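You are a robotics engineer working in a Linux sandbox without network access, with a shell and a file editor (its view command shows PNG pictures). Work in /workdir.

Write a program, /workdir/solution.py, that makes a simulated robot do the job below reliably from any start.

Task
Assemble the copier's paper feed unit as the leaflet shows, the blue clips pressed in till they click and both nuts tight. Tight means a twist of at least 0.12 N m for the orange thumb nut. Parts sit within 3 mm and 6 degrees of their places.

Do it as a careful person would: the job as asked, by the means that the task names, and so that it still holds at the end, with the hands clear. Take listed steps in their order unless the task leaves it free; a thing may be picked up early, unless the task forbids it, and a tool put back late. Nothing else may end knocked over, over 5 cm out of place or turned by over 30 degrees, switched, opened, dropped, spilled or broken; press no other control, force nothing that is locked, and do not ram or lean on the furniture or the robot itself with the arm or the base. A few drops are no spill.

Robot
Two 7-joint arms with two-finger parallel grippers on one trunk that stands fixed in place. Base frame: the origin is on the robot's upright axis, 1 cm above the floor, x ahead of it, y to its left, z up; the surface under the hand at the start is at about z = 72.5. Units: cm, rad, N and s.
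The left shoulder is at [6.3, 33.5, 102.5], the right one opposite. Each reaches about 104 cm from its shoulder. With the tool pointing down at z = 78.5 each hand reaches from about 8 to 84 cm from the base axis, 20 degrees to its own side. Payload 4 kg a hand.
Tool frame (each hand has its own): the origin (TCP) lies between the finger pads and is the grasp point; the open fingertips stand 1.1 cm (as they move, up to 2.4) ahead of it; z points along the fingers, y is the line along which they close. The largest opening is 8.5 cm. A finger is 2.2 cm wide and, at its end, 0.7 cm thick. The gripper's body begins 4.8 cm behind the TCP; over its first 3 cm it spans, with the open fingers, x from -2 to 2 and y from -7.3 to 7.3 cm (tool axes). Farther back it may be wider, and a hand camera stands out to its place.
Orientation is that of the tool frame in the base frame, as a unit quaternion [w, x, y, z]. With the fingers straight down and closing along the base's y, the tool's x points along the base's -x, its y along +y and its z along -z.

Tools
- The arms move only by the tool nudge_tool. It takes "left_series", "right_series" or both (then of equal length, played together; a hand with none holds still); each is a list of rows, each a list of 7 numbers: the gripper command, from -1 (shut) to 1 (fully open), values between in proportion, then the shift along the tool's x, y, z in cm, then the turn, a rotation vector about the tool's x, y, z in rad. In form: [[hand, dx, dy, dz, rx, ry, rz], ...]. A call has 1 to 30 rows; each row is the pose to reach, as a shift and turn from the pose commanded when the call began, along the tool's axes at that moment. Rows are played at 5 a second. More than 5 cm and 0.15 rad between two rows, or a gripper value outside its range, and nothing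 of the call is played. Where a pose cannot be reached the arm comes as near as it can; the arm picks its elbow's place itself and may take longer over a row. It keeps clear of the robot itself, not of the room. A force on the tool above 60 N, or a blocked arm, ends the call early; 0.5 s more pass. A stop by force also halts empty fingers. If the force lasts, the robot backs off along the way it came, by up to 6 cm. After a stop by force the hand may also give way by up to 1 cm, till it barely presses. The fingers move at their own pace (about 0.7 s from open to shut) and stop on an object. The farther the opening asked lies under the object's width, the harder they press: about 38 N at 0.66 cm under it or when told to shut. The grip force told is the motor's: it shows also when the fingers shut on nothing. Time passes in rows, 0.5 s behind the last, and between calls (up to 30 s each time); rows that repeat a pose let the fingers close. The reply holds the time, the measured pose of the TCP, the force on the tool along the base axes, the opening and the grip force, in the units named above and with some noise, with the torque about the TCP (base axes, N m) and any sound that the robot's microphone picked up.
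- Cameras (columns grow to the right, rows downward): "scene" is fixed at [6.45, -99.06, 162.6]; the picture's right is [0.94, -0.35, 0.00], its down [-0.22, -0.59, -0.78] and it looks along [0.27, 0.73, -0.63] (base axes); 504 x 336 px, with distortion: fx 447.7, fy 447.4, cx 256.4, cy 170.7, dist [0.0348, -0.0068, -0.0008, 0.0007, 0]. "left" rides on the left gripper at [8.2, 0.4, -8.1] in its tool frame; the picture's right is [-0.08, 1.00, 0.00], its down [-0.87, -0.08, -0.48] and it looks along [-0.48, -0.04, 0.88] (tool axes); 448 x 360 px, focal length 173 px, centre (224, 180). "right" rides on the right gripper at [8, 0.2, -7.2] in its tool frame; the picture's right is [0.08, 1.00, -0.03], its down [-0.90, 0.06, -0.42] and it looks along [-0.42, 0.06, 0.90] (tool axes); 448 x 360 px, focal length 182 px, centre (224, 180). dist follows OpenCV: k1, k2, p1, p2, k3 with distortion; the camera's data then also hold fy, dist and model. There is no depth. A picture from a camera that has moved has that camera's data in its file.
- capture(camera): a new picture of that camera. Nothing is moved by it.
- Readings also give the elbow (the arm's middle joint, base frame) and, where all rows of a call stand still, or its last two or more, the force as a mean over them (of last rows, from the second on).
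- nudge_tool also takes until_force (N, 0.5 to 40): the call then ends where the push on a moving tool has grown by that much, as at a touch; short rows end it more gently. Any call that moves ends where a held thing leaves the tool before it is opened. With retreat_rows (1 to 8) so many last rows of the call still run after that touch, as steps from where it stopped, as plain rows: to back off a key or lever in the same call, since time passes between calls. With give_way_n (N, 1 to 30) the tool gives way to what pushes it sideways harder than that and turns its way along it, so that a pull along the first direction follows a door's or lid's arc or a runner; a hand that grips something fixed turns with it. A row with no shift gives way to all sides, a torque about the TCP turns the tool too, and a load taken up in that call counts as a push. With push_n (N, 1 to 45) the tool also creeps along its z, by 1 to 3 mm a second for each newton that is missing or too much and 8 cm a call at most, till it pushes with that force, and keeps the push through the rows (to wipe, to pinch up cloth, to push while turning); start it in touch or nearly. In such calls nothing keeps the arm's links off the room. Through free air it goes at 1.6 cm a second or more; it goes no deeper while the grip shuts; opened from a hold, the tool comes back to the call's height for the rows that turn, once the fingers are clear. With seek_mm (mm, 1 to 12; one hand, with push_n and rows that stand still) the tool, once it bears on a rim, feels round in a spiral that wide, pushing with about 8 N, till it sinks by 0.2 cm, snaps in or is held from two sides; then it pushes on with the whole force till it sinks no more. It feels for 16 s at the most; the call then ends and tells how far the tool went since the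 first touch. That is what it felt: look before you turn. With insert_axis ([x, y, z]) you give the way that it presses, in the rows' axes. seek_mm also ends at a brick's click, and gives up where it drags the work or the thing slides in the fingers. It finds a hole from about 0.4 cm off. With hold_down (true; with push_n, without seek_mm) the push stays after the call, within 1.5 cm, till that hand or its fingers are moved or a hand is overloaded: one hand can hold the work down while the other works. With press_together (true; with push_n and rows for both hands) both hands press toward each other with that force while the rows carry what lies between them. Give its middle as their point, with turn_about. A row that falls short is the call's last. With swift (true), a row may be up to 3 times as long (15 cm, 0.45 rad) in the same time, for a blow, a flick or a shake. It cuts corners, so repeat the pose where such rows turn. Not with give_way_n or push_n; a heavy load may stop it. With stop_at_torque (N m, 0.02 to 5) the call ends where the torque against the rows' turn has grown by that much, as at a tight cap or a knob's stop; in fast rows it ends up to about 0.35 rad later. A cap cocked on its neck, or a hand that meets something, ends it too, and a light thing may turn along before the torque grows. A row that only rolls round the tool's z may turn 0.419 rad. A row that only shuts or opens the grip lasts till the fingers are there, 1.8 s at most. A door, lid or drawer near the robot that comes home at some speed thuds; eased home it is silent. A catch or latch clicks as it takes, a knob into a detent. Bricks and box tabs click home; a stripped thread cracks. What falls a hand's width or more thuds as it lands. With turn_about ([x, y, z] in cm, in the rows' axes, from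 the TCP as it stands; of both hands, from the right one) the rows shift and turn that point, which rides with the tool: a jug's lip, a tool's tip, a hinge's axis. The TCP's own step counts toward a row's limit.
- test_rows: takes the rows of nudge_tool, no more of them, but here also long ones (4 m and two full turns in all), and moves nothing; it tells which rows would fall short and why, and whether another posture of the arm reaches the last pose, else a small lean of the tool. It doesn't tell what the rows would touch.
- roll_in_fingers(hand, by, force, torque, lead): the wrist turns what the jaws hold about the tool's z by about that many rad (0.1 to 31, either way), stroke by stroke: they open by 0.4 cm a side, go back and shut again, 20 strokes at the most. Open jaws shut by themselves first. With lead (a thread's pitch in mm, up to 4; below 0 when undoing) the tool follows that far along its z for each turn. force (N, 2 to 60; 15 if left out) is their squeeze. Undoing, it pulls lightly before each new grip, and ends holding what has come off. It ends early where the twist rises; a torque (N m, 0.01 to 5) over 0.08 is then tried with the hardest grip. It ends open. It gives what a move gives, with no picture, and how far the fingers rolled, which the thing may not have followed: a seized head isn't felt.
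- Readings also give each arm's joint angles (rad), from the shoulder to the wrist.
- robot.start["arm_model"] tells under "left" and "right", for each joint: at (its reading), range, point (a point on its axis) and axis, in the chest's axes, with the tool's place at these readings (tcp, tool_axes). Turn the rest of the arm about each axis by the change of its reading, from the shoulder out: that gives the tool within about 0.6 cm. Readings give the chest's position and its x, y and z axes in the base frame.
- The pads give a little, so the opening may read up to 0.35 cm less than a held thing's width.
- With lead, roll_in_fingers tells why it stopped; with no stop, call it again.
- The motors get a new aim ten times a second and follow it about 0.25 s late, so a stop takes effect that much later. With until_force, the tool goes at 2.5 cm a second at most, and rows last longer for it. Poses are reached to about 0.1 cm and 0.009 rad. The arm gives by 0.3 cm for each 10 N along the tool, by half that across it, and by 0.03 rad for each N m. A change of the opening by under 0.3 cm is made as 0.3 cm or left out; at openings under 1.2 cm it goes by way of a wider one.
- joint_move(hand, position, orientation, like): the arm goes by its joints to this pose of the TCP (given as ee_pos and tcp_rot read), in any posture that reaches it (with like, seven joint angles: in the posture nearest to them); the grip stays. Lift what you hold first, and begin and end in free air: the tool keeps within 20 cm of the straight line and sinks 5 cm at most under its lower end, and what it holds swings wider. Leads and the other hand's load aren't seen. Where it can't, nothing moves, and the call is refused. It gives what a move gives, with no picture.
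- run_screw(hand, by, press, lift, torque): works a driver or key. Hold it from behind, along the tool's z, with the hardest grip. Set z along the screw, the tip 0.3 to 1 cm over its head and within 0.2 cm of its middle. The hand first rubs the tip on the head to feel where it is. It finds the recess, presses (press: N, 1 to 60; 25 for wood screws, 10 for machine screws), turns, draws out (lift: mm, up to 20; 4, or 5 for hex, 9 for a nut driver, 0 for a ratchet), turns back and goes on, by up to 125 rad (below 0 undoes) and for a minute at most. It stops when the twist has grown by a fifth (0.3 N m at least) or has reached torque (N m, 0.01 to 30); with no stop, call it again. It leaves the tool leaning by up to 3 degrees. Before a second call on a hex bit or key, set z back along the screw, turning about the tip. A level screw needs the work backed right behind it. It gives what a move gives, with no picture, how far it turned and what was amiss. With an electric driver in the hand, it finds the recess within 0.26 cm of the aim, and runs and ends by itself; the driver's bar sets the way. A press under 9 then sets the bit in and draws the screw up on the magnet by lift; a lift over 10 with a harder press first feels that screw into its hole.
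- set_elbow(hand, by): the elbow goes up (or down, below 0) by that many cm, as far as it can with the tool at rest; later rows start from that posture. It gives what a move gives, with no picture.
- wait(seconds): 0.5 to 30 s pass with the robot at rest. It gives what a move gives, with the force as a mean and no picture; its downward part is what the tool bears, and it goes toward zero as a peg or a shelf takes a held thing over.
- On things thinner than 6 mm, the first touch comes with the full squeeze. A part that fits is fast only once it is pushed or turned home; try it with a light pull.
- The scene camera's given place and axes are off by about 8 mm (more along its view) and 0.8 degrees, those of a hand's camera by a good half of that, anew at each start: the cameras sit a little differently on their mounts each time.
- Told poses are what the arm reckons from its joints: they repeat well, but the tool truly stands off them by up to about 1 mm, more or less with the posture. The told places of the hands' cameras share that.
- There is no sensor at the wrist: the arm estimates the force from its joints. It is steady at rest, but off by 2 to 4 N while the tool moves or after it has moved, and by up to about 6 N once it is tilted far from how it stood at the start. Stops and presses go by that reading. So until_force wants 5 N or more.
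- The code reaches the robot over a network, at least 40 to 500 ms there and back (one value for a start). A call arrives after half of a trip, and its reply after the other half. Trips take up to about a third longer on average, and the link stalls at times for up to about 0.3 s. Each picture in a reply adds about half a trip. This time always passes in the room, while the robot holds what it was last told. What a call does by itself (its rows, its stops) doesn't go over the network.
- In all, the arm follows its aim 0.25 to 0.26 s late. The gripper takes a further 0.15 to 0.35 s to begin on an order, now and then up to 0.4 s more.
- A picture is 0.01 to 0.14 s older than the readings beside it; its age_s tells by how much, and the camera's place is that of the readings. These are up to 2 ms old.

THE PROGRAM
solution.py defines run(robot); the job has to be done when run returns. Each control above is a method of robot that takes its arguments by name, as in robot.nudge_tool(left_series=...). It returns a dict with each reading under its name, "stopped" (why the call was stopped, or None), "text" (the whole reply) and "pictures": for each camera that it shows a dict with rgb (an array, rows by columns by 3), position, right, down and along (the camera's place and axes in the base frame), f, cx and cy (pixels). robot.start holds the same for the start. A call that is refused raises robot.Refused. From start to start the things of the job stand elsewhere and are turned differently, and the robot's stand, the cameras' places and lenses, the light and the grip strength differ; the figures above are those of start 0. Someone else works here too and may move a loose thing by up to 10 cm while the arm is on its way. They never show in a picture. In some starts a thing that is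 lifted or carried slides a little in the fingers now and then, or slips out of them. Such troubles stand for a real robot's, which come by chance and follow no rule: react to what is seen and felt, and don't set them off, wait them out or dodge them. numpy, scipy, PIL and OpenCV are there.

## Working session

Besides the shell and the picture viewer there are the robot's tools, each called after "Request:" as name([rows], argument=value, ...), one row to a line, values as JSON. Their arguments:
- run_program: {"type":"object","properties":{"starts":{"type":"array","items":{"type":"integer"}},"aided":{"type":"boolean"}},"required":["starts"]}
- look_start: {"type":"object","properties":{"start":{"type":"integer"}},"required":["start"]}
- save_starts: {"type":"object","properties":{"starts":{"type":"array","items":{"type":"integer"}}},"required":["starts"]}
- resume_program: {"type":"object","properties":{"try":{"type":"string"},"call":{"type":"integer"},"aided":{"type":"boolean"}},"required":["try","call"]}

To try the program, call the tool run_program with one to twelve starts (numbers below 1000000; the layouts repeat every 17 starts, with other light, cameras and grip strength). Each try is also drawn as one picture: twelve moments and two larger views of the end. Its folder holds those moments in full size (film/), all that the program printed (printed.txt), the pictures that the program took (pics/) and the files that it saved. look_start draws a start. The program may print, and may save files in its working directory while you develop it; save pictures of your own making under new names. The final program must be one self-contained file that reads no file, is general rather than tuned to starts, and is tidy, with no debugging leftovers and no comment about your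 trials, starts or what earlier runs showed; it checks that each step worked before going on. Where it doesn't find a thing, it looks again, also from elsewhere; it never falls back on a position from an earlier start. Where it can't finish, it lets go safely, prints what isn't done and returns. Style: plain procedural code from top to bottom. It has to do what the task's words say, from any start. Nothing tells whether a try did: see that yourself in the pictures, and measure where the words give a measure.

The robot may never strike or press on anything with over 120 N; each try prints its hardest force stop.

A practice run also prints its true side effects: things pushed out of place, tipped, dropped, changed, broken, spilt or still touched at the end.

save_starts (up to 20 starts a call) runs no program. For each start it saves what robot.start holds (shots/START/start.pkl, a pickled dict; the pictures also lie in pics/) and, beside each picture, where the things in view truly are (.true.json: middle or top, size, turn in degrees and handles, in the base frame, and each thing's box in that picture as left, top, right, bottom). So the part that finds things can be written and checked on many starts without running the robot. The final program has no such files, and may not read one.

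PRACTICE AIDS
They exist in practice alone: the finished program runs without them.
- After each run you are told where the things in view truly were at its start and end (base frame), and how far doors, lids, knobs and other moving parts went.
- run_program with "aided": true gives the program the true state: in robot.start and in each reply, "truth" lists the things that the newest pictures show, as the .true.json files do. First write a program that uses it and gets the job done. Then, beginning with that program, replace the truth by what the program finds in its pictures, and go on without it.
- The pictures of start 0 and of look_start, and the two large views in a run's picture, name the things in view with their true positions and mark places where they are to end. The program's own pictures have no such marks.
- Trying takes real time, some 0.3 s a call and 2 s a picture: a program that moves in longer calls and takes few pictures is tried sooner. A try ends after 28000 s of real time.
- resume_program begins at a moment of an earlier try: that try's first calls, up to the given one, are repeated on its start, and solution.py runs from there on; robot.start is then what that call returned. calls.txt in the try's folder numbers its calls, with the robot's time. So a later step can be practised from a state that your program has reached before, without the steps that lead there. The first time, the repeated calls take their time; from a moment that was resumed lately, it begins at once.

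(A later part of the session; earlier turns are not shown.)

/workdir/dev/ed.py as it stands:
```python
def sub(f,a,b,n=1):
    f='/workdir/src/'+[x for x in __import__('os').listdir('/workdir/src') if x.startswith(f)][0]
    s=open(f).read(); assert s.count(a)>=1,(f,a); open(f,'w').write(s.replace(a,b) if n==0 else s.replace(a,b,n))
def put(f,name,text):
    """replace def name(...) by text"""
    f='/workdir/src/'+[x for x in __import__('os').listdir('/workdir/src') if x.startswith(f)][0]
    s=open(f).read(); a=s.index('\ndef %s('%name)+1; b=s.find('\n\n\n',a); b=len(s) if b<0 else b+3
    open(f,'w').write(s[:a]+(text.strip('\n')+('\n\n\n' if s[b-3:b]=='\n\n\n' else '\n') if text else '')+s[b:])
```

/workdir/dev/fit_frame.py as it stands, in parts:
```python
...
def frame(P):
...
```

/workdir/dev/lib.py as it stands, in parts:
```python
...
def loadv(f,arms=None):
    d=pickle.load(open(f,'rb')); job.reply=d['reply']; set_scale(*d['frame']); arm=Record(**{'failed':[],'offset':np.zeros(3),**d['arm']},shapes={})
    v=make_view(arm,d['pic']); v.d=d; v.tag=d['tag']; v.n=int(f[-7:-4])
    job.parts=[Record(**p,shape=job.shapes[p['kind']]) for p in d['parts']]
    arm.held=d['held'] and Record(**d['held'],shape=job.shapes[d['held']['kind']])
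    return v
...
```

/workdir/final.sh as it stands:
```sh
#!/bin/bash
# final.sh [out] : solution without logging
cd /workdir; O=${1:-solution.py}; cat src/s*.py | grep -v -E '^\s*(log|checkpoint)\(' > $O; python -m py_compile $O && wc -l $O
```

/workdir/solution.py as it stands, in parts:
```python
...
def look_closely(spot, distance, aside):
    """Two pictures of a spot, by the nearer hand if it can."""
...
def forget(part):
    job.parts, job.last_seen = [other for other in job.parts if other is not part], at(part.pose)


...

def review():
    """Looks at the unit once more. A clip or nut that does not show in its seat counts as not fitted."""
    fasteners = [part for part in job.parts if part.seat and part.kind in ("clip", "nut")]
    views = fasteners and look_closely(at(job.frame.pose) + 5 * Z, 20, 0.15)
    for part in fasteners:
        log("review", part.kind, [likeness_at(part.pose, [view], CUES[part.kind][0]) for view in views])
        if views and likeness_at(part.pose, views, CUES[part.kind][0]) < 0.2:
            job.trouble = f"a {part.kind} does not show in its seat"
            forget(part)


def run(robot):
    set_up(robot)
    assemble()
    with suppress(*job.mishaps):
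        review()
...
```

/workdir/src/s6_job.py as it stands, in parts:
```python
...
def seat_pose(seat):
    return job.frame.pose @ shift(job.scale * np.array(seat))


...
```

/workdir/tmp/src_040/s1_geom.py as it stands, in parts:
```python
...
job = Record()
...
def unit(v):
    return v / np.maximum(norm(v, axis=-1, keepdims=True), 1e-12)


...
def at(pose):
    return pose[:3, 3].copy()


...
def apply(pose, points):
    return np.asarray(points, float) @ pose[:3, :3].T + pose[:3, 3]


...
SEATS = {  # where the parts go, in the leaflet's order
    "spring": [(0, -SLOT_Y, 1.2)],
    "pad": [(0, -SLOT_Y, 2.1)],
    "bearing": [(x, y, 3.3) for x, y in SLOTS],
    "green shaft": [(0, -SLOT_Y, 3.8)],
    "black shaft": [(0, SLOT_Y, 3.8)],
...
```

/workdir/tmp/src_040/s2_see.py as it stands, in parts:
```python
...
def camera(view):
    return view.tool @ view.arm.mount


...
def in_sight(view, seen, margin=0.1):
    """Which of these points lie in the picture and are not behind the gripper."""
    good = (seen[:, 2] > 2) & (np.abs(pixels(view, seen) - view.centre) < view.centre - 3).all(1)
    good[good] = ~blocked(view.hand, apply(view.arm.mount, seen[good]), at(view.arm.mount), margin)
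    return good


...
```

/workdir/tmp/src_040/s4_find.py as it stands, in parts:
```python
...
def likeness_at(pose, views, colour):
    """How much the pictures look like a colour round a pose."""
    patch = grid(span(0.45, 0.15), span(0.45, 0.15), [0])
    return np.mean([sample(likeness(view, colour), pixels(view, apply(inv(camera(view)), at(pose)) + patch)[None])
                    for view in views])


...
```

View /workdir/tmp/a.png

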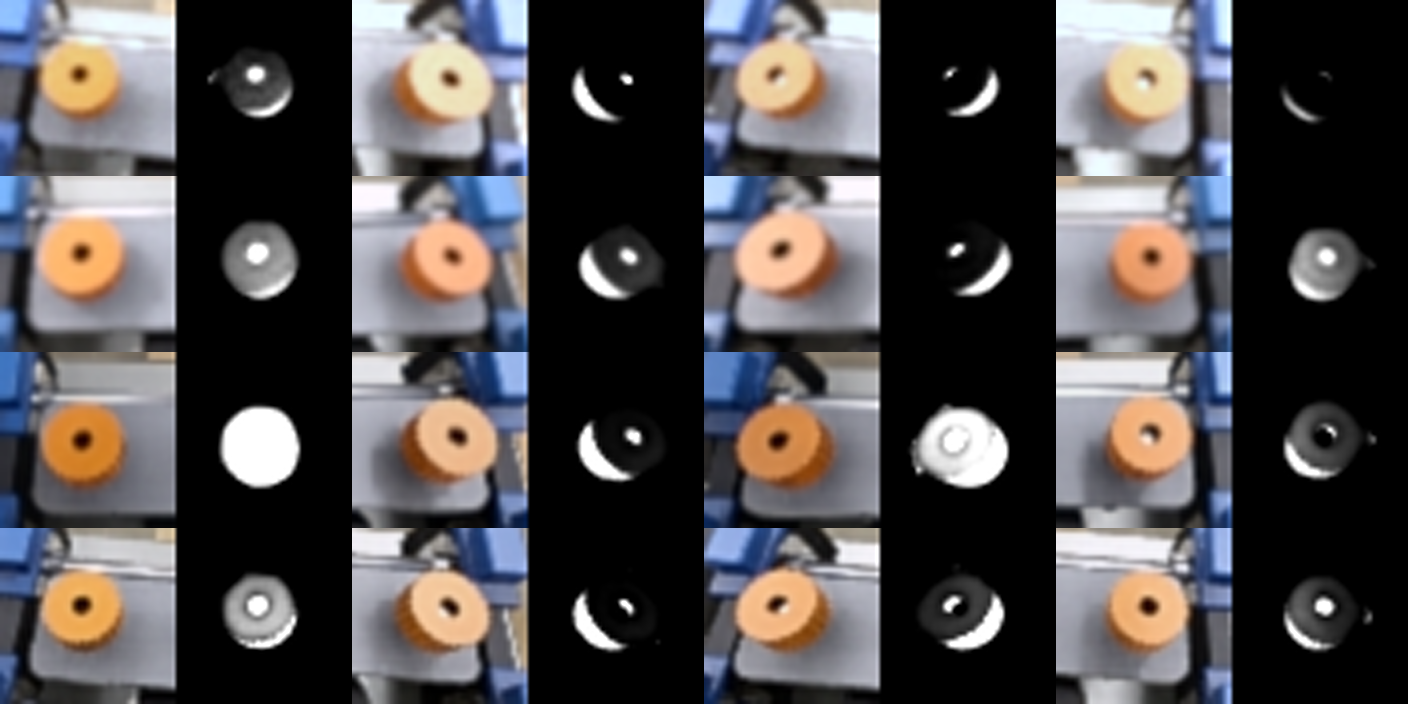

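```bash
cd /workdir/dev; cat > rv.py <<'E'
from lib import *
for s,ns in ((445,(150,151)),(446,(161,162)),(447,(155,156)),(512,(156,157))):
    for n in ns:
        v=loadv('/workdir/runs/042_start%d/v%03d.pkl'%(s,n))
        r,g,b=v.image.transpose(2,0,1)+10
        v.maps['rb']=((r-b)/(r+b)).astype(np.float32)
        print(s,n,[(round(float(likeness_at(p.pose,[v],'warm')),2),round(float(likeness_at(p.pose,[v],'rb')),2),round(float(likeness_at(p.pose,[v],'pale')),2)) for p in job.parts if p.kind=='nut'])
# every picture of runs 038, 039, 042 that shows a nut seat from above, guide fitted
W={0:[],1:[]}
for d in sorted(glob.glob('/workdir/runs/03[89]_start*')+glob.glob('/workdir/runs/042_start*')):
    for f in sorted(glob.glob(d+'/v*.pkl'))[-32:]:
        v=loadv(f)
        if not any(p.kind=='guide' and p.seat for p in job.parts): continue
        for seat in SEATS['nut']:
            P=seat_pose(seat); c=apply(inv(camera(v)),at(P))
            if not in_sight(v,c[None],1.0)[0] or norm(c)>32 or unit(at(camera(v))-at(P))[2]<0.7 or norm(at(v.tool)-at(P))<6: continue
            has=any(p.seat==seat for p in job.parts)
            W[has].append((round(float(likeness_at(P,[v],'warm')),2),round(float(likeness_at(P,[v],'pale')),2),d[-3:],v.n))
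print('without',len(W[0]),sorted(W[0])[-8:],sorted(W[0],key=lambda t:t[1])[:8]); print('with',len(W[1]),sorted(W[1])[:8],sorted(W[1],key=lambda t:t[1])[-8:])
E
python rv.py
```

```text
445 150 [(1.0, 0.4, 0.0), (0.16, 0.15, 0.0)]
445 151 [(0.38, 0.22, 0.0), (0.15, 0.17, 0.0)]
446 161 [(1.0, 0.42, 0.0), (0.92, 0.3, 0.0)]
446 162 [(0.58, 0.25, 0.0), (1.0, 0.37, 0.0)]
447 155 [(1.0, 0.62, 0.0), (0.66, 0.27, 0.0)]
447 156 [(1.0, 0.47, 0.0), (0.88, 0.29, 0.0)]
512 156 [(1.0, 0.46, 0.0), (0.49, 0.24, 0.0)]
512 157 [(0.92, 0.32, 0.0), (0.97, 0.33, 0.0)]
without 12 [(0.0, 1.0, '435', 151), (0.0, 1.0, '435', 157), (0.0, 1.0, '438', 159), (0.0, 1.0, '438', 161), (0.0, 1.0, '438', 164), (0.0, 1.0, '441', 144), (0.0, 1.0, '442', 140), (0.0, 1.0, '445', 140)] [(0.0, 0.93, '438', 162), (0.0, 0.99, '438', 163), (0.0, 1.0, '434', 146), (0.0, 1.0, '435', 150), (0.0, 1.0, '435', 151), (0.0, 1.0, '435', 157), (0.0, 1.0, '438', 159), (0.0, 1.0, '438', 161)]
with 61 [(0.15, 0.0, '445', 151), (0.16, 0.0, '445', 150), (0.38, 0.0, '445', 151), (0.44, 0.0, '446', 160), (0.49, 0.0, '512', 156), (0.54, 0.0, '446', 159), (0.55, 0.0, '433', 161), (0.58, 0.0, '433', 158)] [(1.0, 0.0, '447', 156), (1.0, 0.0, '512', 150), (0.94, 0.0, '512', 151), (1.0, 0.0, '512', 152), (0.49, 0.0, '512', 156), (1.0, 0.0, '512', 156), (0.97, 0.0, '512', 157), (0.92, 0.0, '512', 157)]
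```

```bash
cd /workdir/dev; cat > e_.py <<'E'
from ed import *
put('s6','review','''def review():
    """Looks at the unit once more. A clip or nut that does not show in its seat counts as not fitted."""
    fasteners = [part for part in job.parts if part.seat and part.kind in ("clip", "nut")]
    views = fasteners and look_closely(at(job.frame.pose) + 5 * Z, 20, 0.15)
    if not views:
        return
    for part in fasteners:
        if part.kind == "clip":
            missing = likeness_at(part.pose, views, "blue") < 0.2
        else:  # glare bleaches a nut's top, so the test is whether the bare guide shows
            missing = likeness_at(part.pose, views, "pale") > 0.5
        if missing:
            job.trouble = f"a {part.kind} does not show in its seat"
            forget(part)
''')
E
python e_.py; cd ..; ./final.sh; awk 'length>120' solution.py; tail -32 solution.py; diff tmp/solution_040.py solution.py; md5sum solution.py; cp solution.py tmp/solution_043.py; rm -rf tmp/src_043; cp -r src tmp/src_043; python -m pyflakes solution.py 2>&1 | head; grep -n -i -E "truth|pickle|open\(|start [0-9]|run [0-9]" solution.py
```

```text
1741 solution.py
                for arm in job.arms:
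                    recover(arm)
        if open_seats(kind):
            return


def review():
    """Looks at the unit once more. A clip or nut that does not show in its seat counts as not fitted."""
    fasteners = [part for part in job.parts if part.seat and part.kind in ("clip", "nut")]
    views = fasteners and look_closely(at(job.frame.pose) + 5 * Z, 20, 0.15)
    if not views:
        return
    for part in fasteners:
        if part.kind == "clip":
            missing = likeness_at(part.pose, views, "blue") < 0.2
        else:  # glare bleaches a nut's top, so the test is whether the bare guide shows
            missing = likeness_at(part.pose, views, "pale") > 0.5
        if missing:
            job.trouble = f"a {part.kind} does not show in its seat"
            forget(part)


def run(robot):
    set_up(robot)
    assemble()
    with suppress(*job.mishaps):
        review()
    for arm in job.arms:
        with suppress(*job.mishaps):
            park(arm)
    left = [f"{len(open_seats(kind))} x {kind}" for kind in SEATS if open_seats(kind)]
    print(f"Not fitted: {', '.join(left)} ({job.trouble})." if left else "The feed unit is assembled.")
1715a1716,1731
> def review():
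>     """Looks at the unit once more. A clip or nut that does not show in its seat counts as not fitted."""
>     fasteners = [part for part in job.parts if part.seat and part.kind in ("clip", "nut")]
>     views = fasteners and look_closely(at(job.frame.pose) + 5 * Z, 20, 0.15)
>     if not views:
>         return
>     for part in fasteners:
>         if part.kind == "clip":
>             missing = likeness_at(part.pose, views, "blue") < 0.2
>         else:  # glare bleaches a nut's top, so the test is whether the bare guide shows
>             missing = likeness_at(part.pose, views, "pale") > 0.5
>         if missing:
>             job.trouble = f"a {part.kind} does not show in its seat"
>             forget(part)
> 
> 
1718a1735,1736
>     with suppress(*job.mishaps):
>         review()
94657cb6babf3859ad18e32a9e4341f3  solution.py
python3.13: No module named pyflakes
```

Request:
run_program(starts=[514,515,516,517,518,519])

```text
start 514: the program ran to its end; ended at 1287 s after 694 calls; force stops 0; side effects: none; picture: runs/043_start514/film.png
truly, at the start (base frame, cm): pad spring middle [43.9, -1.6, 75.2], turned 122.0 degrees; cork separation pad middle [40.9, -7.2, 75.7], turned -85.0 degrees; white bearing middle [34.5, 0.1, 75.5], turned 95.0 degrees; white bearing middle [32.8, 26.7, 75.5], turned 139.0 degrees; white bearing middle [35.4, -3.9, 75.5], turned 146.0 degrees; white bearing middle [35.3, -10.4, 75.5], turned -15.0 degrees; green pick roller shaft middle [57.8, 22.8, 77.3], turned 95.0 degrees; black transport roller shaft middle [61.9, -27.5, 77.3], turned -85.0 degrees; paper guide middle [50.9, 20.5, 76.0], turned -85.0 degrees; blue bearing clip middle [64.8, -10.8, 75.3], turned 121.0 degrees; blue bearing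 clip middle [41.8, 10.9, 75.3], turned 12.0 degrees; blue bearing clip middle [57.8, 3.1, 75.3], turned 159.0 degrees; blue bearing clip middle [62.3, 2.6, 75.3], turned -157.0 degrees; orange thumb nut middle [49.5, -22.9, 75.3], turned -50.0 degrees; orange thumb nut middle [59.6, -14.8, 75.3], turned 81.0 degrees; feed unit frame middle [50.9, -2.6, 77.8], turned -85.0 degrees
truly, at the end (base frame, cm): cork separation pad middle [48.7, -2.8, 76.6], turned -85.0 degrees; white bearing middle [48.0, 6.0, 77.7], turned 94.0 degrees; white bearing middle [54.0, -11.4, 77.7], turned 95.0 degrees; green pick roller shaft middle [48.8, -3.4, 78.2], turned -86.0 degrees; black transport roller shaft middle [53.3, -2.9, 78.2], turned -85.0 degrees; paper guide middle [51.0, -2.7, 80.3], turned -85.0 degrees; blue bearing clip middle [48.0, 6.1, 79.6], turned -85.0 degrees; blue bearing clip middle [53.9, -11.4, 79.6], turned 94.0 degrees; blue bearing clip middle [52.5, 6.4, 79.6], turned 94.0 degrees; blue bearing clip middle [49.4, -11.8, 79.6], turned 95.0 degrees; orange thumb nut middle [51.5, -9.1, 80.8], turned -72.0 degrees; orange thumb nut middle [50.5, 3.7, 80.8], turned 51.0 degrees
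Setback: the clip slipped.
The feed unit is assembled.

start 515: the program ran to its end; ended at 1502 s after 757 calls; force stops 0; side effects: none; picture: runs/043_start515/film.png
truly, at the start (base frame, cm): pad spring middle [37.2, 17.1, 75.1], turned 10.0 degrees; cork separation pad middle [35.7, 6.8, 75.6], turned -88.0 degrees; white bearing middle [55.1, 19.1, 75.4], turned -178.0 degrees; white bearing middle [31.8, 3.6, 75.4], turned 140.0 degrees; white bearing middle [32.0, -16.6, 75.4], turned -78.0 degrees; white bearing middle [54.8, 8.1, 75.4], turned -123.0 degrees; green pick roller shaft middle [54.4, 36.6, 77.2], turned 92.0 degrees; black transport roller shaft middle [56.0, -15.0, 77.2], turned -88.0 degrees; paper guide middle [45.1, 33.4, 75.6], turned 80.0 degrees; blue bearing clip middle [25.9, 31.3, 74.8], turned -116.0 degrees; blue bearing clip middle [31.0, 27.5, 75.2], turned 85.0 degrees; blue bearing clip middle [30.1, 18.2, 75.2], turned 164.0 degrees; blue bearing clip middle [38.7, 0.2, 75.2], turned -91.0 degrees; orange thumb nut middle [48.7, -22.6, 75.2], turned -165.0 degrees; orange thumb nut middle [38.2, -9.1, 75.2], turned -7.0 degrees; feed unit frame middle [46.1, 11.0, 77.7], turned -88.0 degrees
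truly, at the end (base frame, cm): white bearing middle [48.1, 20.1, 77.7], turned -88.0 degrees; white bearing middle [43.5, 20.1, 77.7], turned -88.0 degrees; white bearing middle [48.6, 1.8, 77.7], turned -88.0 degrees; green pick roller shaft middle [43.8, 10.5, 78.1], turned -88.0 degrees; black transport roller shaft middle [48.4, 10.5, 78.1], turned -88.0 degrees; paper guide middle [46.2, 10.9, 80.3], turned 92.0 degrees; blue bearing clip middle [44.1, 1.8, 79.5], turned -89.0 degrees; blue bearing clip middle [43.5, 20.0, 79.5], turned 92.0 degrees; blue bearing clip middle [48.1, 20.2, 79.5], turned -88.0 degrees; blue bearing clip middle [48.7, 1.9, 79.5], turned -88.0 degrees; orange thumb nut middle [45.9, 17.5, 80.8], turned 146.0 degrees; orange thumb nut middle [46.3, 4.4, 80.8], turned -65.0 degrees
Setback: the fingers missed the bearing.
Setback: the bearing is not where it was.
The feed unit is assembled.

start 516: the program ran to its end; ended at 1713 s after 748 calls; force stops 0; side effects: none; picture: runs/043_start516/film.png
truly, at the start (base frame, cm): pad spring middle [43.9, -6.6, 75.1], turned 97.0 degrees; cork separation pad middle [44.5, -15.1, 75.6], turned -96.0 degrees; white bearing middle [35.5, -10.7, 74.8], turned 73.0 degrees; white bearing middle [76.1, 13.6, 74.8], turned 169.0 degrees; white bearing middle [37.0, -34.0, 75.4], turned -94.0 degrees; white bearing middle [43.4, -25.6, 75.4], turned 69.0 degrees; green pick roller shaft middle [68.0, 12.6, 77.3], turned 84.0 degrees; black transport roller shaft middle [62.2, -40.3, 77.3], turned -96.0 degrees; paper guide middle [60.7, 10.1, 76.0], turned 99.0 degrees; blue bearing clip middle [68.6, -4.6, 75.2], turned 96.0 degrees; blue bearing clip middle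 [72.4, 4.6, 75.2], turned -169.0 degrees; blue bearing clip middle [68.6, -17.8, 75.2], turned 128.0 degrees; blue bearing clip middle [41.3, -12.8, 75.2], turned 21.0 degrees; orange thumb nut middle [37.7, -29.3, 75.2], turned 37.0 degrees; orange thumb nut middle [67.1, -23.5, 75.2], turned -159.0 degrees; feed unit frame middle [55.8, -12.4, 77.8], turned -96.0 degrees
truly, at the end (base frame, cm): white bearing middle [54.5, -2.8, 77.8], turned 84.0 degrees; white bearing middle [59.3, -3.3, 77.8], turned -97.0 degrees; green pick roller shaft middle [53.5, -12.6, 78.3], turned -96.0 degrees; black transport roller shaft middle [58.1, -13.1, 78.3], turned -97.0 degrees; paper guide middle [55.9, -12.5, 80.4], turned 83.0 degrees; blue bearing clip middle [59.2, -3.3, 79.7], turned 84.0 degrees; blue bearing clip middle [57.2, -22.1, 79.7], turned -96.0 degrees; blue bearing clip middle [52.4, -21.6, 79.7], turned -96.0 degrees; blue bearing clip middle [54.5, -2.8, 79.7], turned 84.0 degrees; orange thumb nut middle [55.1, -19.2, 81.0], turned -46.0 degrees
Setback: the nut is not where it was.
The feed unit is assembled.

start 517: the program ran to its end; ended at 1444 s after 770 calls; force stops 0; side effects: none; picture: runs/043_start517/film.png
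truly, at the start (base frame, cm): pad spring middle [37.2, -6.5, 75.1], turned 131.0 degrees; cork separation pad middle [38.1, -0.7, 75.6], turned -95.0 degrees; white bearing middle [31.8, 27.2, 74.9], turned -149.0 degrees; white bearing middle [30.4, 16.8, 74.9], turned 6.0 degrees; white bearing middle [33.0, -16.8, 75.4], turned -120.0 degrees; white bearing middle [47.0, -31.8, 75.4], turned -43.0 degrees; green pick roller shaft middle [59.4, 25.8, 77.2], turned -95.0 degrees; black transport roller shaft middle [55.2, -23.8, 77.2], turned -95.0 degrees; paper guide middle [52.4, 24.7, 76.0], turned -95.0 degrees; blue bearing clip middle [67.3, 29.2, 74.7], turned -6.0 degrees; blue bearing clip middle [56.7, 3.7, 75.2], turned -35.0 degrees; blue bearing clip middle [47.8, 17.8, 75.2], turned -57.0 degrees; blue bearing clip middle [32.9, 12.7, 75.2], turned -170.0 degrees; orange thumb nut middle [55.6, -0.1, 75.3], turned 37.0 degrees; orange thumb nut middle [58.0, -12.0, 75.3], turned 112.0 degrees; feed unit frame middle [48.6, 2.2, 77.7], turned -95.0 degrees
truly, at the end (base frame, cm): cork separation pad middle [46.5, 2.4, 76.5], turned -95.0 degrees; white bearing middle [47.2, 11.2, 77.6], turned -95.0 degrees; white bearing middle [51.6, 10.8, 77.6], turned 85.0 degrees; white bearing middle [50.1, -6.8, 77.6], turned -95.0 degrees; green pick roller shaft middle [46.5, 1.9, 78.1], turned -95.0 degrees; black transport roller shaft middle [50.9, 1.6, 78.1], turned -95.0 degrees; paper guide middle [48.6, 2.2, 80.2], turned -95.0 degrees; blue bearing clip middle [47.2, 11.2, 79.5], turned 85.0 degrees; blue bearing clip middle [50.1, -6.8, 79.5], turned -95.0 degrees; blue bearing clip middle [51.6, 10.8, 79.5], turned 85.0 degrees; blue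 bearing clip middle [45.7, -6.4, 79.5], turned 85.0 degrees; orange thumb nut middle [49.2, 8.5, 80.7], turned -52.0 degrees; orange thumb nut middle [48.1, -4.1, 80.7], turned 16.0 degrees
Setback: the clip slipped.
Setback: the clip slipped.
Setback: the clip is not where it was.
The feed unit is assembled.

start 518: the program ran to its end; ended at 1493 s after 772 calls; force stops 0; side effects: none; picture: runs/043_start518/film.png
truly, at the start (base frame, cm): pad spring middle [42.0, -2.4, 74.5], turned 62.0 degrees; cork separation pad middle [39.3, -6.8, 75.0], turned -85.0 degrees; white bearing middle [29.8, 8.4, 74.2], turned 92.0 degrees; white bearing middle [29.9, 0.3, 74.1], turned -32.0 degrees; white bearing middle [41.6, -24.8, 74.8], turned -112.0 degrees; white bearing middle [51.2, -23.1, 74.8], turned 129.0 degrees; green pick roller shaft middle [56.5, 23.7, 76.6], turned 95.0 degrees; black transport roller shaft middle [60.6, -27.5, 76.6], turned -85.0 degrees; paper guide middle [49.6, 21.3, 75.3], turned -85.0 degrees; blue bearing clip middle [32.8, 6.8, 74.6], turned 148.0 degrees; blue bearing clip middle [31.3, 16.1, 74.6], turned -61.0 degrees; blue bearing clip middle [38.4, -25.9, 74.6], turned 10.0 degrees; blue bearing clip middle [60.9, -9.7, 74.6], turned -164.0 degrees; orange thumb nut middle [56.6, -35.4, 74.6], turned -9.0 degrees; orange thumb nut middle [33.3, -4.0, 74.6], turned 86.0 degrees; feed unit frame middle [49.5, -2.2, 77.1], turned -85.0 degrees
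truly, at the end (base frame, cm): cork separation pad middle [47.2, -2.2, 75.9], turned -86.0 degrees; white bearing middle [46.5, 6.7, 77.1], turned 94.0 degrees; green pick roller shaft middle [47.3, -2.8, 77.5], turned -85.0 degrees; black transport roller shaft middle [51.8, -2.4, 77.5], turned -86.0 degrees; paper guide middle [49.5, -2.1, 79.6], turned -86.0 degrees; blue bearing clip middle [47.9, -11.3, 78.9], turned 95.0 degrees; blue bearing clip middle [46.5, 6.8, 78.9], turned 95.0 degrees; blue bearing clip middle [51.1, 7.1, 78.9], turned -86.0 degrees; blue bearing clip middle [52.5, -11.0, 78.9], turned -86.0 degrees; orange thumb nut middle [49.0, 4.4, 80.2], turned -142.0 degrees; orange thumb nut middle [50.0, -8.6, 80.2], turned -55.0 degrees
Setback: the fingers met something beside the bearing.
Setback: the clip slipped.
The feed unit is assembled.

start 519: the program ran to its end; ended at 1440 s after 649 calls; force stops 0; side effects: none; picture: runs/043_start519/film.png
truly, at the start (base frame, cm): pad spring middle [34.1, 6.9, 73.7], turned -100.0 degrees; cork separation pad middle [34.6, -7.9, 74.1], turned -93.0 degrees; white bearing middle [28.8, -1.5, 74.0], turned -157.0 degrees; white bearing middle [32.0, 12.4, 74.0], turned 129.0 degrees; white bearing middle [44.0, -42.0, 74.0], turned -35.0 degrees; white bearing middle [58.1, -12.0, 74.0], turned 169.0 degrees; green pick roller shaft middle [55.4, 19.2, 75.7], turned 87.0 degrees; black transport roller shaft middle [52.4, -30.7, 75.7], turned -93.0 degrees; paper guide middle [48.2, 18.9, 74.5], turned 98.0 degrees; blue bearing clip middle [30.8, -16.9, 73.8], turned -176.0 degrees; blue bearing clip middle [30.6, 20.8, 73.8], turned 65.0 degrees; blue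 bearing clip middle [28.7, 2.7, 73.8], turned -119.0 degrees; blue bearing clip middle [26.5, -14.6, 73.5], turned 177.0 degrees; orange thumb nut middle [56.6, -0.1, 73.8], turned -8.0 degrees; orange thumb nut middle [46.4, -21.4, 73.8], turned -14.0 degrees; feed unit frame middle [45.1, -4.8, 76.2], turned -93.0 degrees
truly, at the end (base frame, cm): cork separation pad middle [42.9, -4.6, 75.1], turned -94.0 degrees; white bearing middle [43.5, 4.2, 76.2], turned 86.0 degrees; white bearing middle [46.7, -13.8, 76.2], turned 86.0 degrees; green pick roller shaft middle [42.9, -5.1, 76.7], turned -94.0 degrees; black transport roller shaft middle [47.3, -5.3, 76.7], turned -94.0 degrees; paper guide middle [45.1, -4.7, 78.7], turned 86.0 degrees; blue bearing clip middle [46.7, -13.7, 78.0], turned 86.0 degrees; blue bearing clip middle [47.9, 3.9, 78.0], turned 86.0 degrees; blue bearing clip middle [43.5, 4.2, 78.0], turned 86.0 degrees; blue bearing clip middle [42.3, -13.4, 78.0], turned -94.0 degrees; orange thumb nut middle [45.5, 1.6, 79.2], turned -49.0 degrees; orange thumb nut middle [44.7, -11.1, 79.2], turned -78.0 degrees
The feed unit is assembled.
```

```bash
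cd /workdir; cat dev/hidden.py; cat > dev/endpics.py <<'E'
import sys,glob,cv2,numpy as np
ims=[]
for s in sys.argv[2:]:
    d='/workdir/runs/%s_start%s'%(sys.argv[1],s)
    p=sorted(glob.glob(d+'/pics/*.png'))[-1]
    im=cv2.imread(p)[::-1,::-1].copy()
    b=im.astype(float); m=(b[...,0]-b[...,2])/(b[...,0]+b[...,2]+20)>.3
    ys,xs=np.nonzero(m); cy,cx=int((np.percentile(ys,5)+np.percentile(ys,95))/2),int((np.percentile(xs,5)+np.percentile(xs,95))/2)
    im=cv2.resize(cv2.getRectSubPix(im,(280,150),(cx,cy)),None,fx=2.2,fy=2.2,interpolation=cv2.INTER_CUBIC)
    cv2.putText(im,s,(3,20),0,.7,(255,0,255),2); ims.append(im)
if len(ims)%2: ims.append(0*ims[0])
cv2.imwrite('/workdir/tmp/a.png',np.vstack([np.hstack(ims[k:k+2]) for k in range(0,len(ims),2)]))
E
python dev/endpics.py 043 514 515 516 517 518 519; python dev/hidden.py 043 514:50.9,-2.6,77.8,-85 515:46.1,11.0,77.7,-88 516:55.8,-12.4,77.8,-96 517:48.6,2.2,77.7,-95 518:49.5,-2.2,77.1,-85 519:45.1,-4.8,76.2,-93
```

```text
"""hidden.py RUN start:x,y,zmid,yaw ... : crops of the spring/pad seat from the program's own pictures"""
import sys, glob, json, os, numpy as np, cv2
run=sys.argv[1]; rows=[]
for a in sys.argv[2:]:
    s,v=a.split(':'); x,y,z,yaw=map(float,v.split(',')); yaw=np.radians(yaw)
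    ey=np.array([-np.sin(yaw),np.cos(yaw),0]); ex=np.array([np.cos(yaw),np.sin(yaw),0])
    mid=np.array([x,y,z]); seat=mid-2.3*ey-[0,0,1.5]
    items=[]
    for f in sorted(glob.glob(f'/workdir/runs/{run}_start{s}/pics/*_*t.json'), key=lambda f:int(os.path.basename(f).split('_')[0])):
        c=json.load(open(f)); R=np.array([c['right'],c['down'],c['along']]); p=R@(seat-c['position'])
        tcp=np.array(c['position'])+R.T@[0,4.2,10.8]
        low=tcp[2]-z<5.2 and abs((tcp-mid)@ex)<13 and abs((tcp-mid)@ey)<6
        items.append((f,p[:2]/p[2]*c['f']+[c['cx'],c['cy']],p[2],c['f'],low))
    last=[it for it,nx in zip(items,items[1:]) if it[4] and not nx[4]][:8]
    tiles=[]
    for f,uv,d,fo,_ in last:
        im=cv2.imread(f[:-4]+'png'); k=150/(7*fo/max(d,5))
        t=cv2.warpAffine(im,np.array([[k,0,75-k*uv[0]],[0,k,75-k*uv[1]]]),(150,150),flags=cv2.INTER_CUBIC)
        cv2.putText(t,s+':'+os.path.basename(f).split('_')[0],(2,12),0,.4,(0,0,255),1); tiles.append(t)
    rows.append(np.hstack(tiles+[np.zeros((150,150,3),np.uint8)]*(8-len(tiles))))
cv2.imwrite('/workdir/tmp/hidden.png',np.vstack(rows))
```

View /workdir/tmp/a.png

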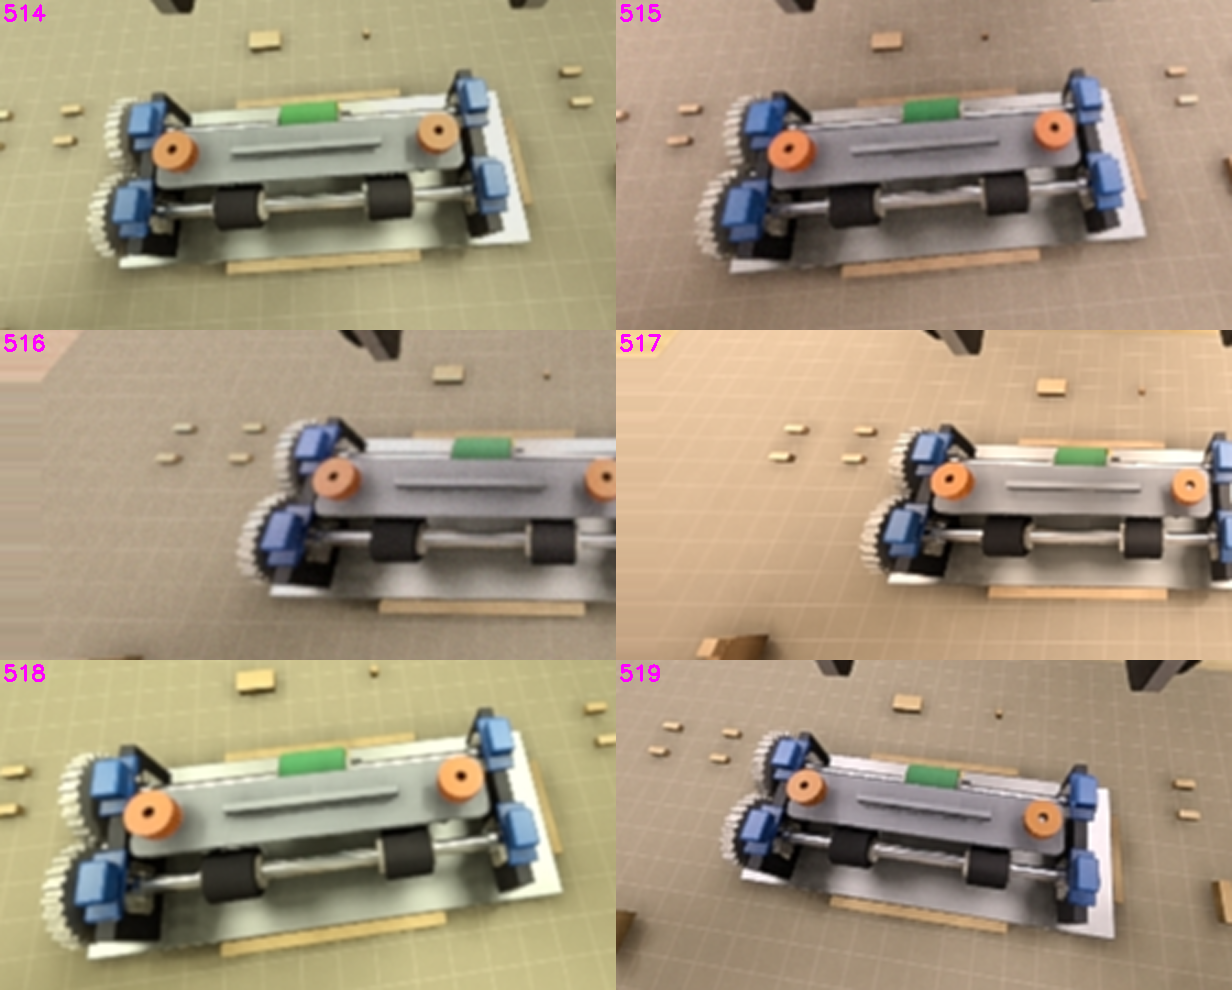

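View /workdir/tmp/hidden.png

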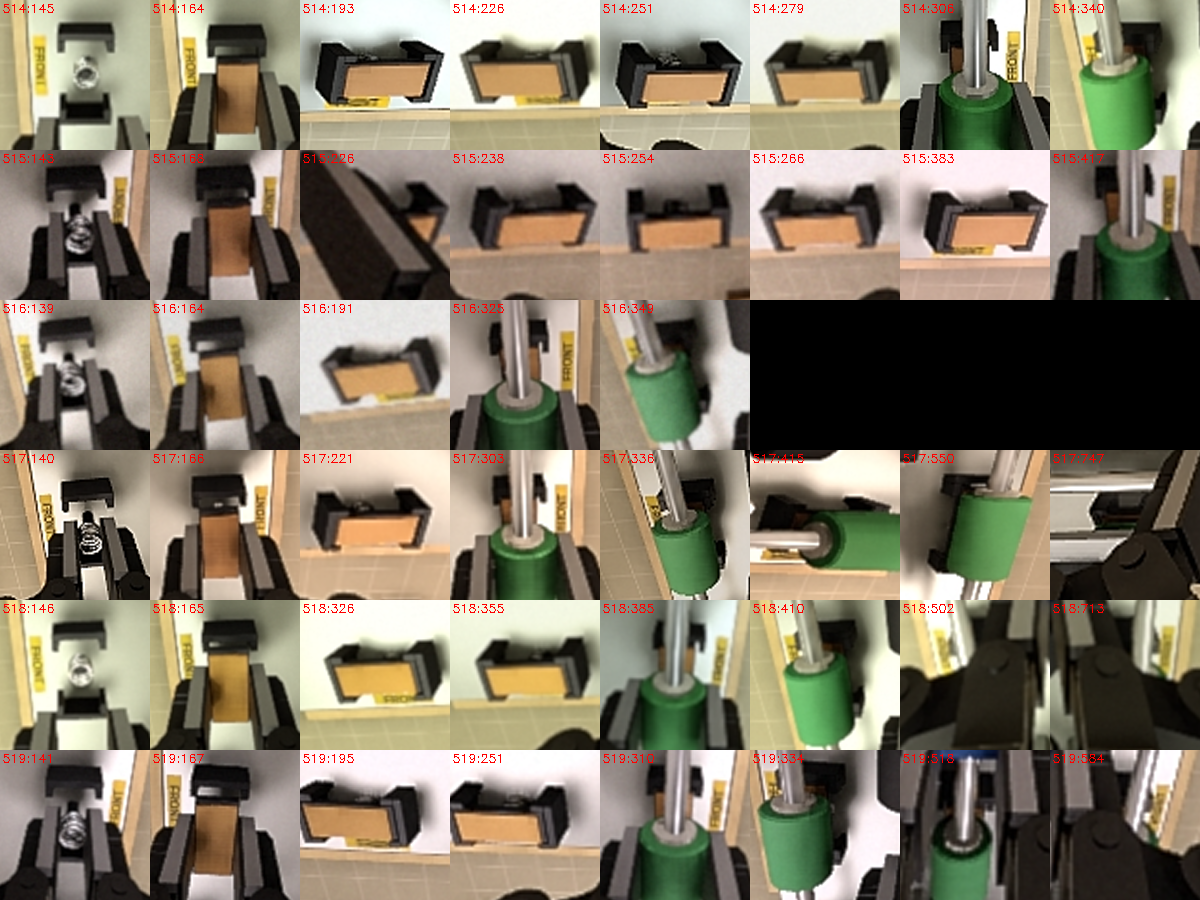

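Request:
run_program(starts=[520,521,522,523,524,525])

```text
start 520: the program ran to its end; ended at 1319 s after 665 calls; force stops 0; side effects: none; picture: runs/044_start520/film.png
truly, at the start (base frame, cm): pad spring middle [50.1, 8.5, 75.1], turned 94.0 degrees; cork separation pad middle [49.2, -4.2, 75.6], turned -84.0 degrees; white bearing middle [41.7, 20.9, 75.4], turned -127.0 degrees; white bearing middle [41.2, 13.3, 75.4], turned 167.0 degrees; white bearing middle [72.9, -11.6, 75.4], turned 109.0 degrees; white bearing middle [46.5, -19.5, 75.4], turned 129.0 degrees; green pick roller shaft middle [65.9, 26.9, 77.2], turned -84.0 degrees; black transport roller shaft middle [71.0, -24.5, 77.2], turned -84.0 degrees; paper guide middle [58.0, 23.0, 76.0], turned 112.0 degrees; blue bearing clip middle [44.8, 1.6, 75.2], turned 48.0 degrees; blue bearing clip middle [42.8, 9.6, 75.2], turned 135.0 degrees; blue bearing clip middle [73.7, -0.8, 75.2], turned 75.0 degrees; blue bearing clip middle [43.6, -27.9, 74.7], turned -173.0 degrees; orange thumb nut middle [67.8, -11.3, 75.2], turned 34.0 degrees; orange thumb nut middle [68.9, 6.6, 75.2], turned -93.0 degrees; feed unit frame middle [59.3, 0.7, 77.7], turned -84.0 degrees
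truly, at the end (base frame, cm): white bearing middle [60.8, 10.0, 77.7], turned -84.0 degrees; white bearing middle [56.2, 9.5, 77.7], turned 96.0 degrees; white bearing middle [62.6, -8.2, 77.7], turned 96.0 degrees; white bearing middle [58.0, -8.7, 77.7], turned 96.0 degrees; green pick roller shaft middle [57.1, 0.0, 78.2], turned -84.0 degrees; black transport roller shaft middle [61.8, 0.5, 78.2], turned -84.0 degrees; paper guide middle [59.4, 0.6, 80.3], turned 96.0 degrees; blue bearing clip middle [60.8, 10.0, 79.6], turned -85.0 degrees; blue bearing clip middle [62.6, -8.2, 79.6], turned -84.0 degrees; blue bearing clip middle [56.2, 9.6, 79.6], turned -84.0 degrees; blue bearing clip middle [58.0, -8.7, 79.6], turned 96.0 degrees; orange thumb nut middle [60.0, -5.8, 80.8], turned -6.0 degrees; orange thumb nut middle [58.7, 7.2, 80.8], turned -137.0 degrees
The feed unit is assembled.

start 521: the program ran to its end; ended at 1454 s after 739 calls; force stops 0; side effects: none; picture: runs/044_start521/film.png
truly, at the start (base frame, cm): pad spring middle [38.5, 3.4, 74.4], turned -156.0 degrees; cork separation pad middle [38.7, -7.3, 74.9], turned -90.0 degrees; white bearing middle [32.2, -6.9, 74.7], turned -172.0 degrees; white bearing middle [37.2, 25.4, 74.7], turned 42.0 degrees; white bearing middle [58.7, -11.4, 74.7], turned -95.0 degrees; white bearing middle [62.0, -16.9, 74.7], turned -68.0 degrees; green pick roller shaft middle [58.6, 21.8, 76.5], turned -90.0 degrees; black transport roller shaft middle [58.2, -29.9, 76.5], turned -90.0 degrees; paper guide middle [50.3, 21.8, 75.1], turned -116.0 degrees; blue bearing clip middle [36.9, -13.1, 74.5], turned 25.0 degrees; blue bearing clip middle [34.3, 1.8, 74.5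], turned -106.0 degrees; blue bearing clip middle [57.9, -2.0, 74.5], turned 28.0 degrees; blue bearing clip middle [31.7, -28.1, 74.5], turned 137.0 degrees; orange thumb nut middle [36.2, -19.5, 74.6], turned 87.0 degrees; orange thumb nut middle [49.1, -24.8, 74.6], turned 92.0 degrees; feed unit frame middle [49.3, -3.5, 77.1], turned -90.0 degrees
truly, at the end (base frame, cm): cork separation pad middle [47.0, -3.6, 75.9], turned -90.0 degrees; white bearing middle [47.0, -12.8, 77.0], turned 90.0 degrees; white bearing middle [47.1, 5.6, 77.0], turned 90.0 degrees; white bearing middle [51.7, 5.6, 77.0], turned -90.0 degrees; green pick roller shaft middle [47.0, -4.1, 77.5], turned -90.0 degrees; black transport roller shaft middle [51.6, -4.1, 77.5], turned -90.0 degrees; paper guide middle [49.4, -3.6, 79.6], turned -90.0 degrees; blue bearing clip middle [47.1, 5.6, 78.9], turned 90.0 degrees; blue bearing clip middle [51.7, 5.5, 78.9], turned 90.0 degrees; blue bearing clip middle [46.9, -12.7, 78.9], turned 90.0 degrees; blue bearing clip middle [51.6, -12.8, 78.9], turned -90.0 degrees; orange thumb nut middle [49.3, -10.2, 80.2], turned 13.0 degrees; orange thumb nut middle [49.3, 2.9, 80.2], turned -5.0 degrees
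Setback: the clip is not where it was.
The feed unit is assembled.

start 522: the program ran to its end; ended at 1296 s after 619 calls; force stops 0; side effects: none; picture: runs/044_start522/film.png
truly, at the start (base frame, cm): pad spring middle [42.0, -0.9, 74.8], turned 180.0 degrees; cork separation pad middle [43.2, -4.9, 75.2], turned -93.0 degrees; white bearing middle [38.0, 12.8, 75.1], turned 171.0 degrees; white bearing middle [44.0, 12.2, 75.1], turned 172.0 degrees; white bearing middle [35.7, -31.1, 75.1], turned -15.0 degrees; white bearing middle [63.9, -4.1, 75.1], turned 105.0 degrees; green pick roller shaft middle [64.1, 23.4, 76.9], turned -93.0 degrees; black transport roller shaft middle [61.8, -28.2, 76.9], turned -93.0 degrees; paper guide middle [56.9, 21.9, 75.6], turned -93.0 degrees; blue bearing clip middle [39.9, 16.7, 74.9], turned -7.0 degrees; blue bearing clip middle [42.0, 26.4, 74.9], turned -172.0 degrees; blue bearing clip middle [34.0, -14.7, 74.3], turned -2.0 degrees; blue bearing clip middle [38.2, -20.8, 74.9], turned 127.0 degrees; orange thumb nut middle [39.7, -12.4, 74.9], turned -141.0 degrees; orange thumb nut middle [66.3, -9.1, 74.9], turned 155.0 degrees; feed unit frame middle [53.9, -1.6, 77.4], turned -93.0 degrees
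truly, at the end (base frame, cm): cork separation pad middle [51.6, -1.4, 76.2], turned -92.0 degrees; white bearing middle [52.0, 7.7, 77.4], turned -92.0 degrees; white bearing middle [55.9, -10.7, 77.4], turned 88.0 degrees; green pick roller shaft middle [51.6, -1.9, 77.8], turned -92.0 degrees; black transport roller shaft middle [56.2, -2.0, 77.8], turned -92.0 degrees; paper guide middle [54.0, -1.6, 80.0], turned -93.0 degrees; blue bearing clip middle [52.1, 7.7, 79.2], turned 88.0 degrees; blue bearing clip middle [56.7, 7.5, 79.2], turned 88.0 degrees; blue bearing clip middle [51.3, -10.6, 79.2], turned 87.0 degrees; blue bearing clip middle [55.9, -10.8, 79.2], turned 87.0 degrees; orange thumb nut middle [53.7, -8.1, 80.5], turned 62.0 degrees; orange thumb nut middle [54.3, 5.0, 80.5], turned 10.0 degrees
Setback: the bearing is not where it was.
The feed unit is assembled.

start 523: the program ran to its end; ended at 1683 s after 887 calls; force stops 0; side effects: none; picture: runs/044_start523/film.png
truly, at the start (base frame, cm): pad spring middle [60.3, 6.2, 75.2], turned -45.0 degrees; cork separation pad middle [57.1, -3.8, 75.7], turned -96.0 degrees; white bearing middle [55.0, 18.9, 75.5], turned -65.0 degrees; white bearing middle [56.2, 11.6, 75.5], turned -169.0 degrees; white bearing middle [74.8, -9.7, 75.5], turned 20.0 degrees; white bearing middle [67.8, -34.6, 75.5], turned 120.0 degrees; green pick roller shaft middle [79.1, 22.1, 77.3], turned 84.0 degrees; black transport roller shaft middle [73.5, -27.4, 77.3], turned -96.0 degrees; paper guide middle [72.0, 21.1, 76.1], turned -96.0 degrees; blue bearing clip middle [55.7, 30.0, 75.3], turned 177.0 degrees; blue bearing clip middle [82.1, -0.3, 75.3], turned -172.0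 degrees; blue bearing clip middle [68.6, -25.5, 75.3], turned -28.0 degrees; blue bearing clip middle [60.1, -25.5, 75.6], turned 2.0 degrees; orange thumb nut middle [49.5, -12.9, 75.4], turned 172.0 degrees; orange thumb nut middle [59.9, -15.0, 75.4], turned 93.0 degrees; feed unit frame middle [67.6, -1.3, 77.8], turned -96.0 degrees
truly, at the end (base frame, cm): white bearing middle [66.5, 7.8, 77.7], turned -97.0 degrees; white bearing middle [70.8, 7.3, 77.7], turned -96.0 degrees; white bearing middle [68.9, -10.2, 77.7], turned -96.0 degrees; green pick roller shaft middle [65.4, -1.3, 78.2], turned -97.0 degrees; black transport roller shaft middle [69.8, -1.9, 78.2], turned -96.0 degrees; paper guide middle [67.7, -1.1, 80.2], turned -97.0 degrees; blue bearing clip middle [66.4, 7.8, 79.5], turned -96.0 degrees; blue bearing clip middle [68.9, -10.2, 79.5], turned 84.0 degrees; blue bearing clip middle [64.4, -9.7, 79.5], turned -96.0 degrees; blue bearing clip middle [70.9, 7.3, 79.5], turned 83.0 degrees; orange thumb nut middle [66.9, -7.5, 80.7], turned 66.0 degrees; orange thumb nut middle [68.4, 5.1, 80.7], turned -22.0 degrees
truly, parts that move: blue mailer left front ear turns from 90 (shut) to 0 (open) degrees: -0 at the start, -0 to -0 on the way, -0 at the end; blue mailer front wall turns from 90 (shut) to 0 (open) degrees: -0 at the start, -0 to -0 on the way, -0 at the end
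Setback: the bearing slipped.
Setback: the bearing is not where it was.
Setback: the clip slipped.
Setback: the guide slipped.
The feed unit is assembled.

start 524: the program ran to its end; ended at 1434 s after 646 calls; force stops 0; side effects: none; picture: runs/044_start524/film.png
truly, at the start (base frame, cm): pad spring middle [36.7, 17.6, 75.2], turned 119.0 degrees; cork separation pad middle [36.0, 3.6, 75.7], turned -87.0 degrees; white bearing middle [56.6, 16.2, 75.5], turned 89.0 degrees; white bearing middle [59.5, 18.6, 75.5], turned 84.0 degrees; white bearing middle [30.9, -6.1, 75.5], turned -64.0 degrees; white bearing middle [31.3, 5.2, 75.5], turned 60.0 degrees; green pick roller shaft middle [54.6, 34.5, 77.3], turned -87.0 degrees; black transport roller shaft middle [57.2, -18.2, 77.3], turned -87.0 degrees; paper guide middle [47.3, 32.3, 76.1], turned -87.0 degrees; blue bearing clip middle [27.8, 32.2, 75.3], turned 84.0 degrees; blue bearing clip middle [27.0, 15.9, 75.0], turned 169.0 degrees; blue bearing clip middle [55.8, 4.6, 75.3], turned 34.0 degrees; blue bearing clip middle [30.9, -2.5, 75.3], turned 130.0 degrees; orange thumb nut middle [30.4, -13.3, 75.3], turned -67.0 degrees; orange thumb nut middle [45.4, -9.5, 75.3], turned -32.0 degrees; feed unit frame middle [46.6, 8.1, 77.9], turned -87.0 degrees
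truly, at the end (base frame, cm): white bearing middle [48.5, 17.5, 77.8], turned 93.0 degrees; white bearing middle [49.4, -1.2, 77.8], turned 93.0 degrees; white bearing middle [43.8, 17.3, 77.8], turned 93.0 degrees; green pick roller shaft middle [44.3, 7.4, 78.3], turned -87.0 degrees; black transport roller shaft middle [48.9, 7.7, 78.3], turned -87.0 degrees; paper guide middle [46.7, 8.1, 80.5], turned -87.0 degrees; blue bearing clip middle [48.5, 17.6, 79.7], turned 93.0 degrees; blue bearing clip middle [43.7, 17.3, 79.7], turned 93.0 degrees; blue bearing clip middle [49.5, -1.1, 79.7], turned 92.0 degrees; blue bearing clip middle [44.7, -1.4, 79.7], turned 93.0 degrees; orange thumb nut middle [46.9, 1.4, 81.0], turned 55.0 degrees; orange thumb nut middle [46.2, 14.8, 81.0], turned 114.0 degrees
The feed unit is assembled.

start 525: the program ran to its end; ended at 1363 s after 701 calls; force stops 0; side effects: none; picture: runs/044_start525/film.png
truly, at the start (base frame, cm): pad spring middle [38.9, -5.7, 75.1], turned -167.0 degrees; cork separation pad middle [34.5, 1.4, 75.6], turned -83.0 degrees; white bearing middle [28.0, 26.9, 75.4], turned 116.0 degrees; white bearing middle [28.6, 21.1, 75.4], turned -66.0 degrees; white bearing middle [60.2, -9.9, 75.4], turned -89.0 degrees; white bearing middle [27.4, 11.0, 75.4], turned 106.0 degrees; green pick roller shaft middle [50.9, 33.1, 77.2], turned 97.0 degrees; black transport roller shaft middle [56.9, -18.8, 77.2], turned -83.0 degrees; paper guide middle [45.2, 29.8, 76.0], turned -91.0 degrees; blue bearing clip middle [23.4, 17.1, 74.6], turned 168.0 degrees; blue bearing clip middle [52.7, 18.7, 75.2], turned -178.0 degrees; blue bearing clip middle [55.1, 3.0, 75.2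], turned -37.0 degrees; blue bearing clip middle [31.1, -24.5, 75.2], turned 73.0 degrees; orange thumb nut middle [30.6, -3.9, 75.2], turned -168.0 degrees; orange thumb nut middle [46.1, -10.9, 75.2], turned 38.0 degrees; feed unit frame middle [44.7, 6.6, 77.8], turned -83.0 degrees
truly, at the end (base frame, cm): cork separation pad middle [42.4, 6.3, 76.5], turned -83.0 degrees; white bearing middle [46.0, 16.1, 77.7], turned 97.0 degrees; white bearing middle [43.5, -2.9, 77.7], turned -83.0 degrees; white bearing middle [48.1, -2.4, 77.7], turned -83.0 degrees; white bearing middle [41.3, 15.5, 77.7], turned 97.0 degrees; green pick roller shaft middle [42.5, 5.9, 78.2], turned -83.0 degrees; black transport roller shaft middle [47.1, 6.4, 78.2], turned -83.0 degrees; paper guide middle [44.8, 6.6, 80.3], turned -83.0 degrees; blue bearing clip middle [41.3, 15.5, 79.6], turned 97.0 degrees; blue bearing clip middle [46.0, 16.1, 79.6], turned 97.0 degrees; blue bearing clip middle [43.5, -2.9, 79.6], turned 97.0 degrees; blue bearing clip middle [48.1, -2.3, 79.6], turned 97.0 degrees; orange thumb nut middle [45.5, 0.0, 80.9], turned 99.0 degrees; orange thumb nut middle [44.0, 13.2, 80.9], turned -51.0 degrees
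The feed unit is assembled.
```

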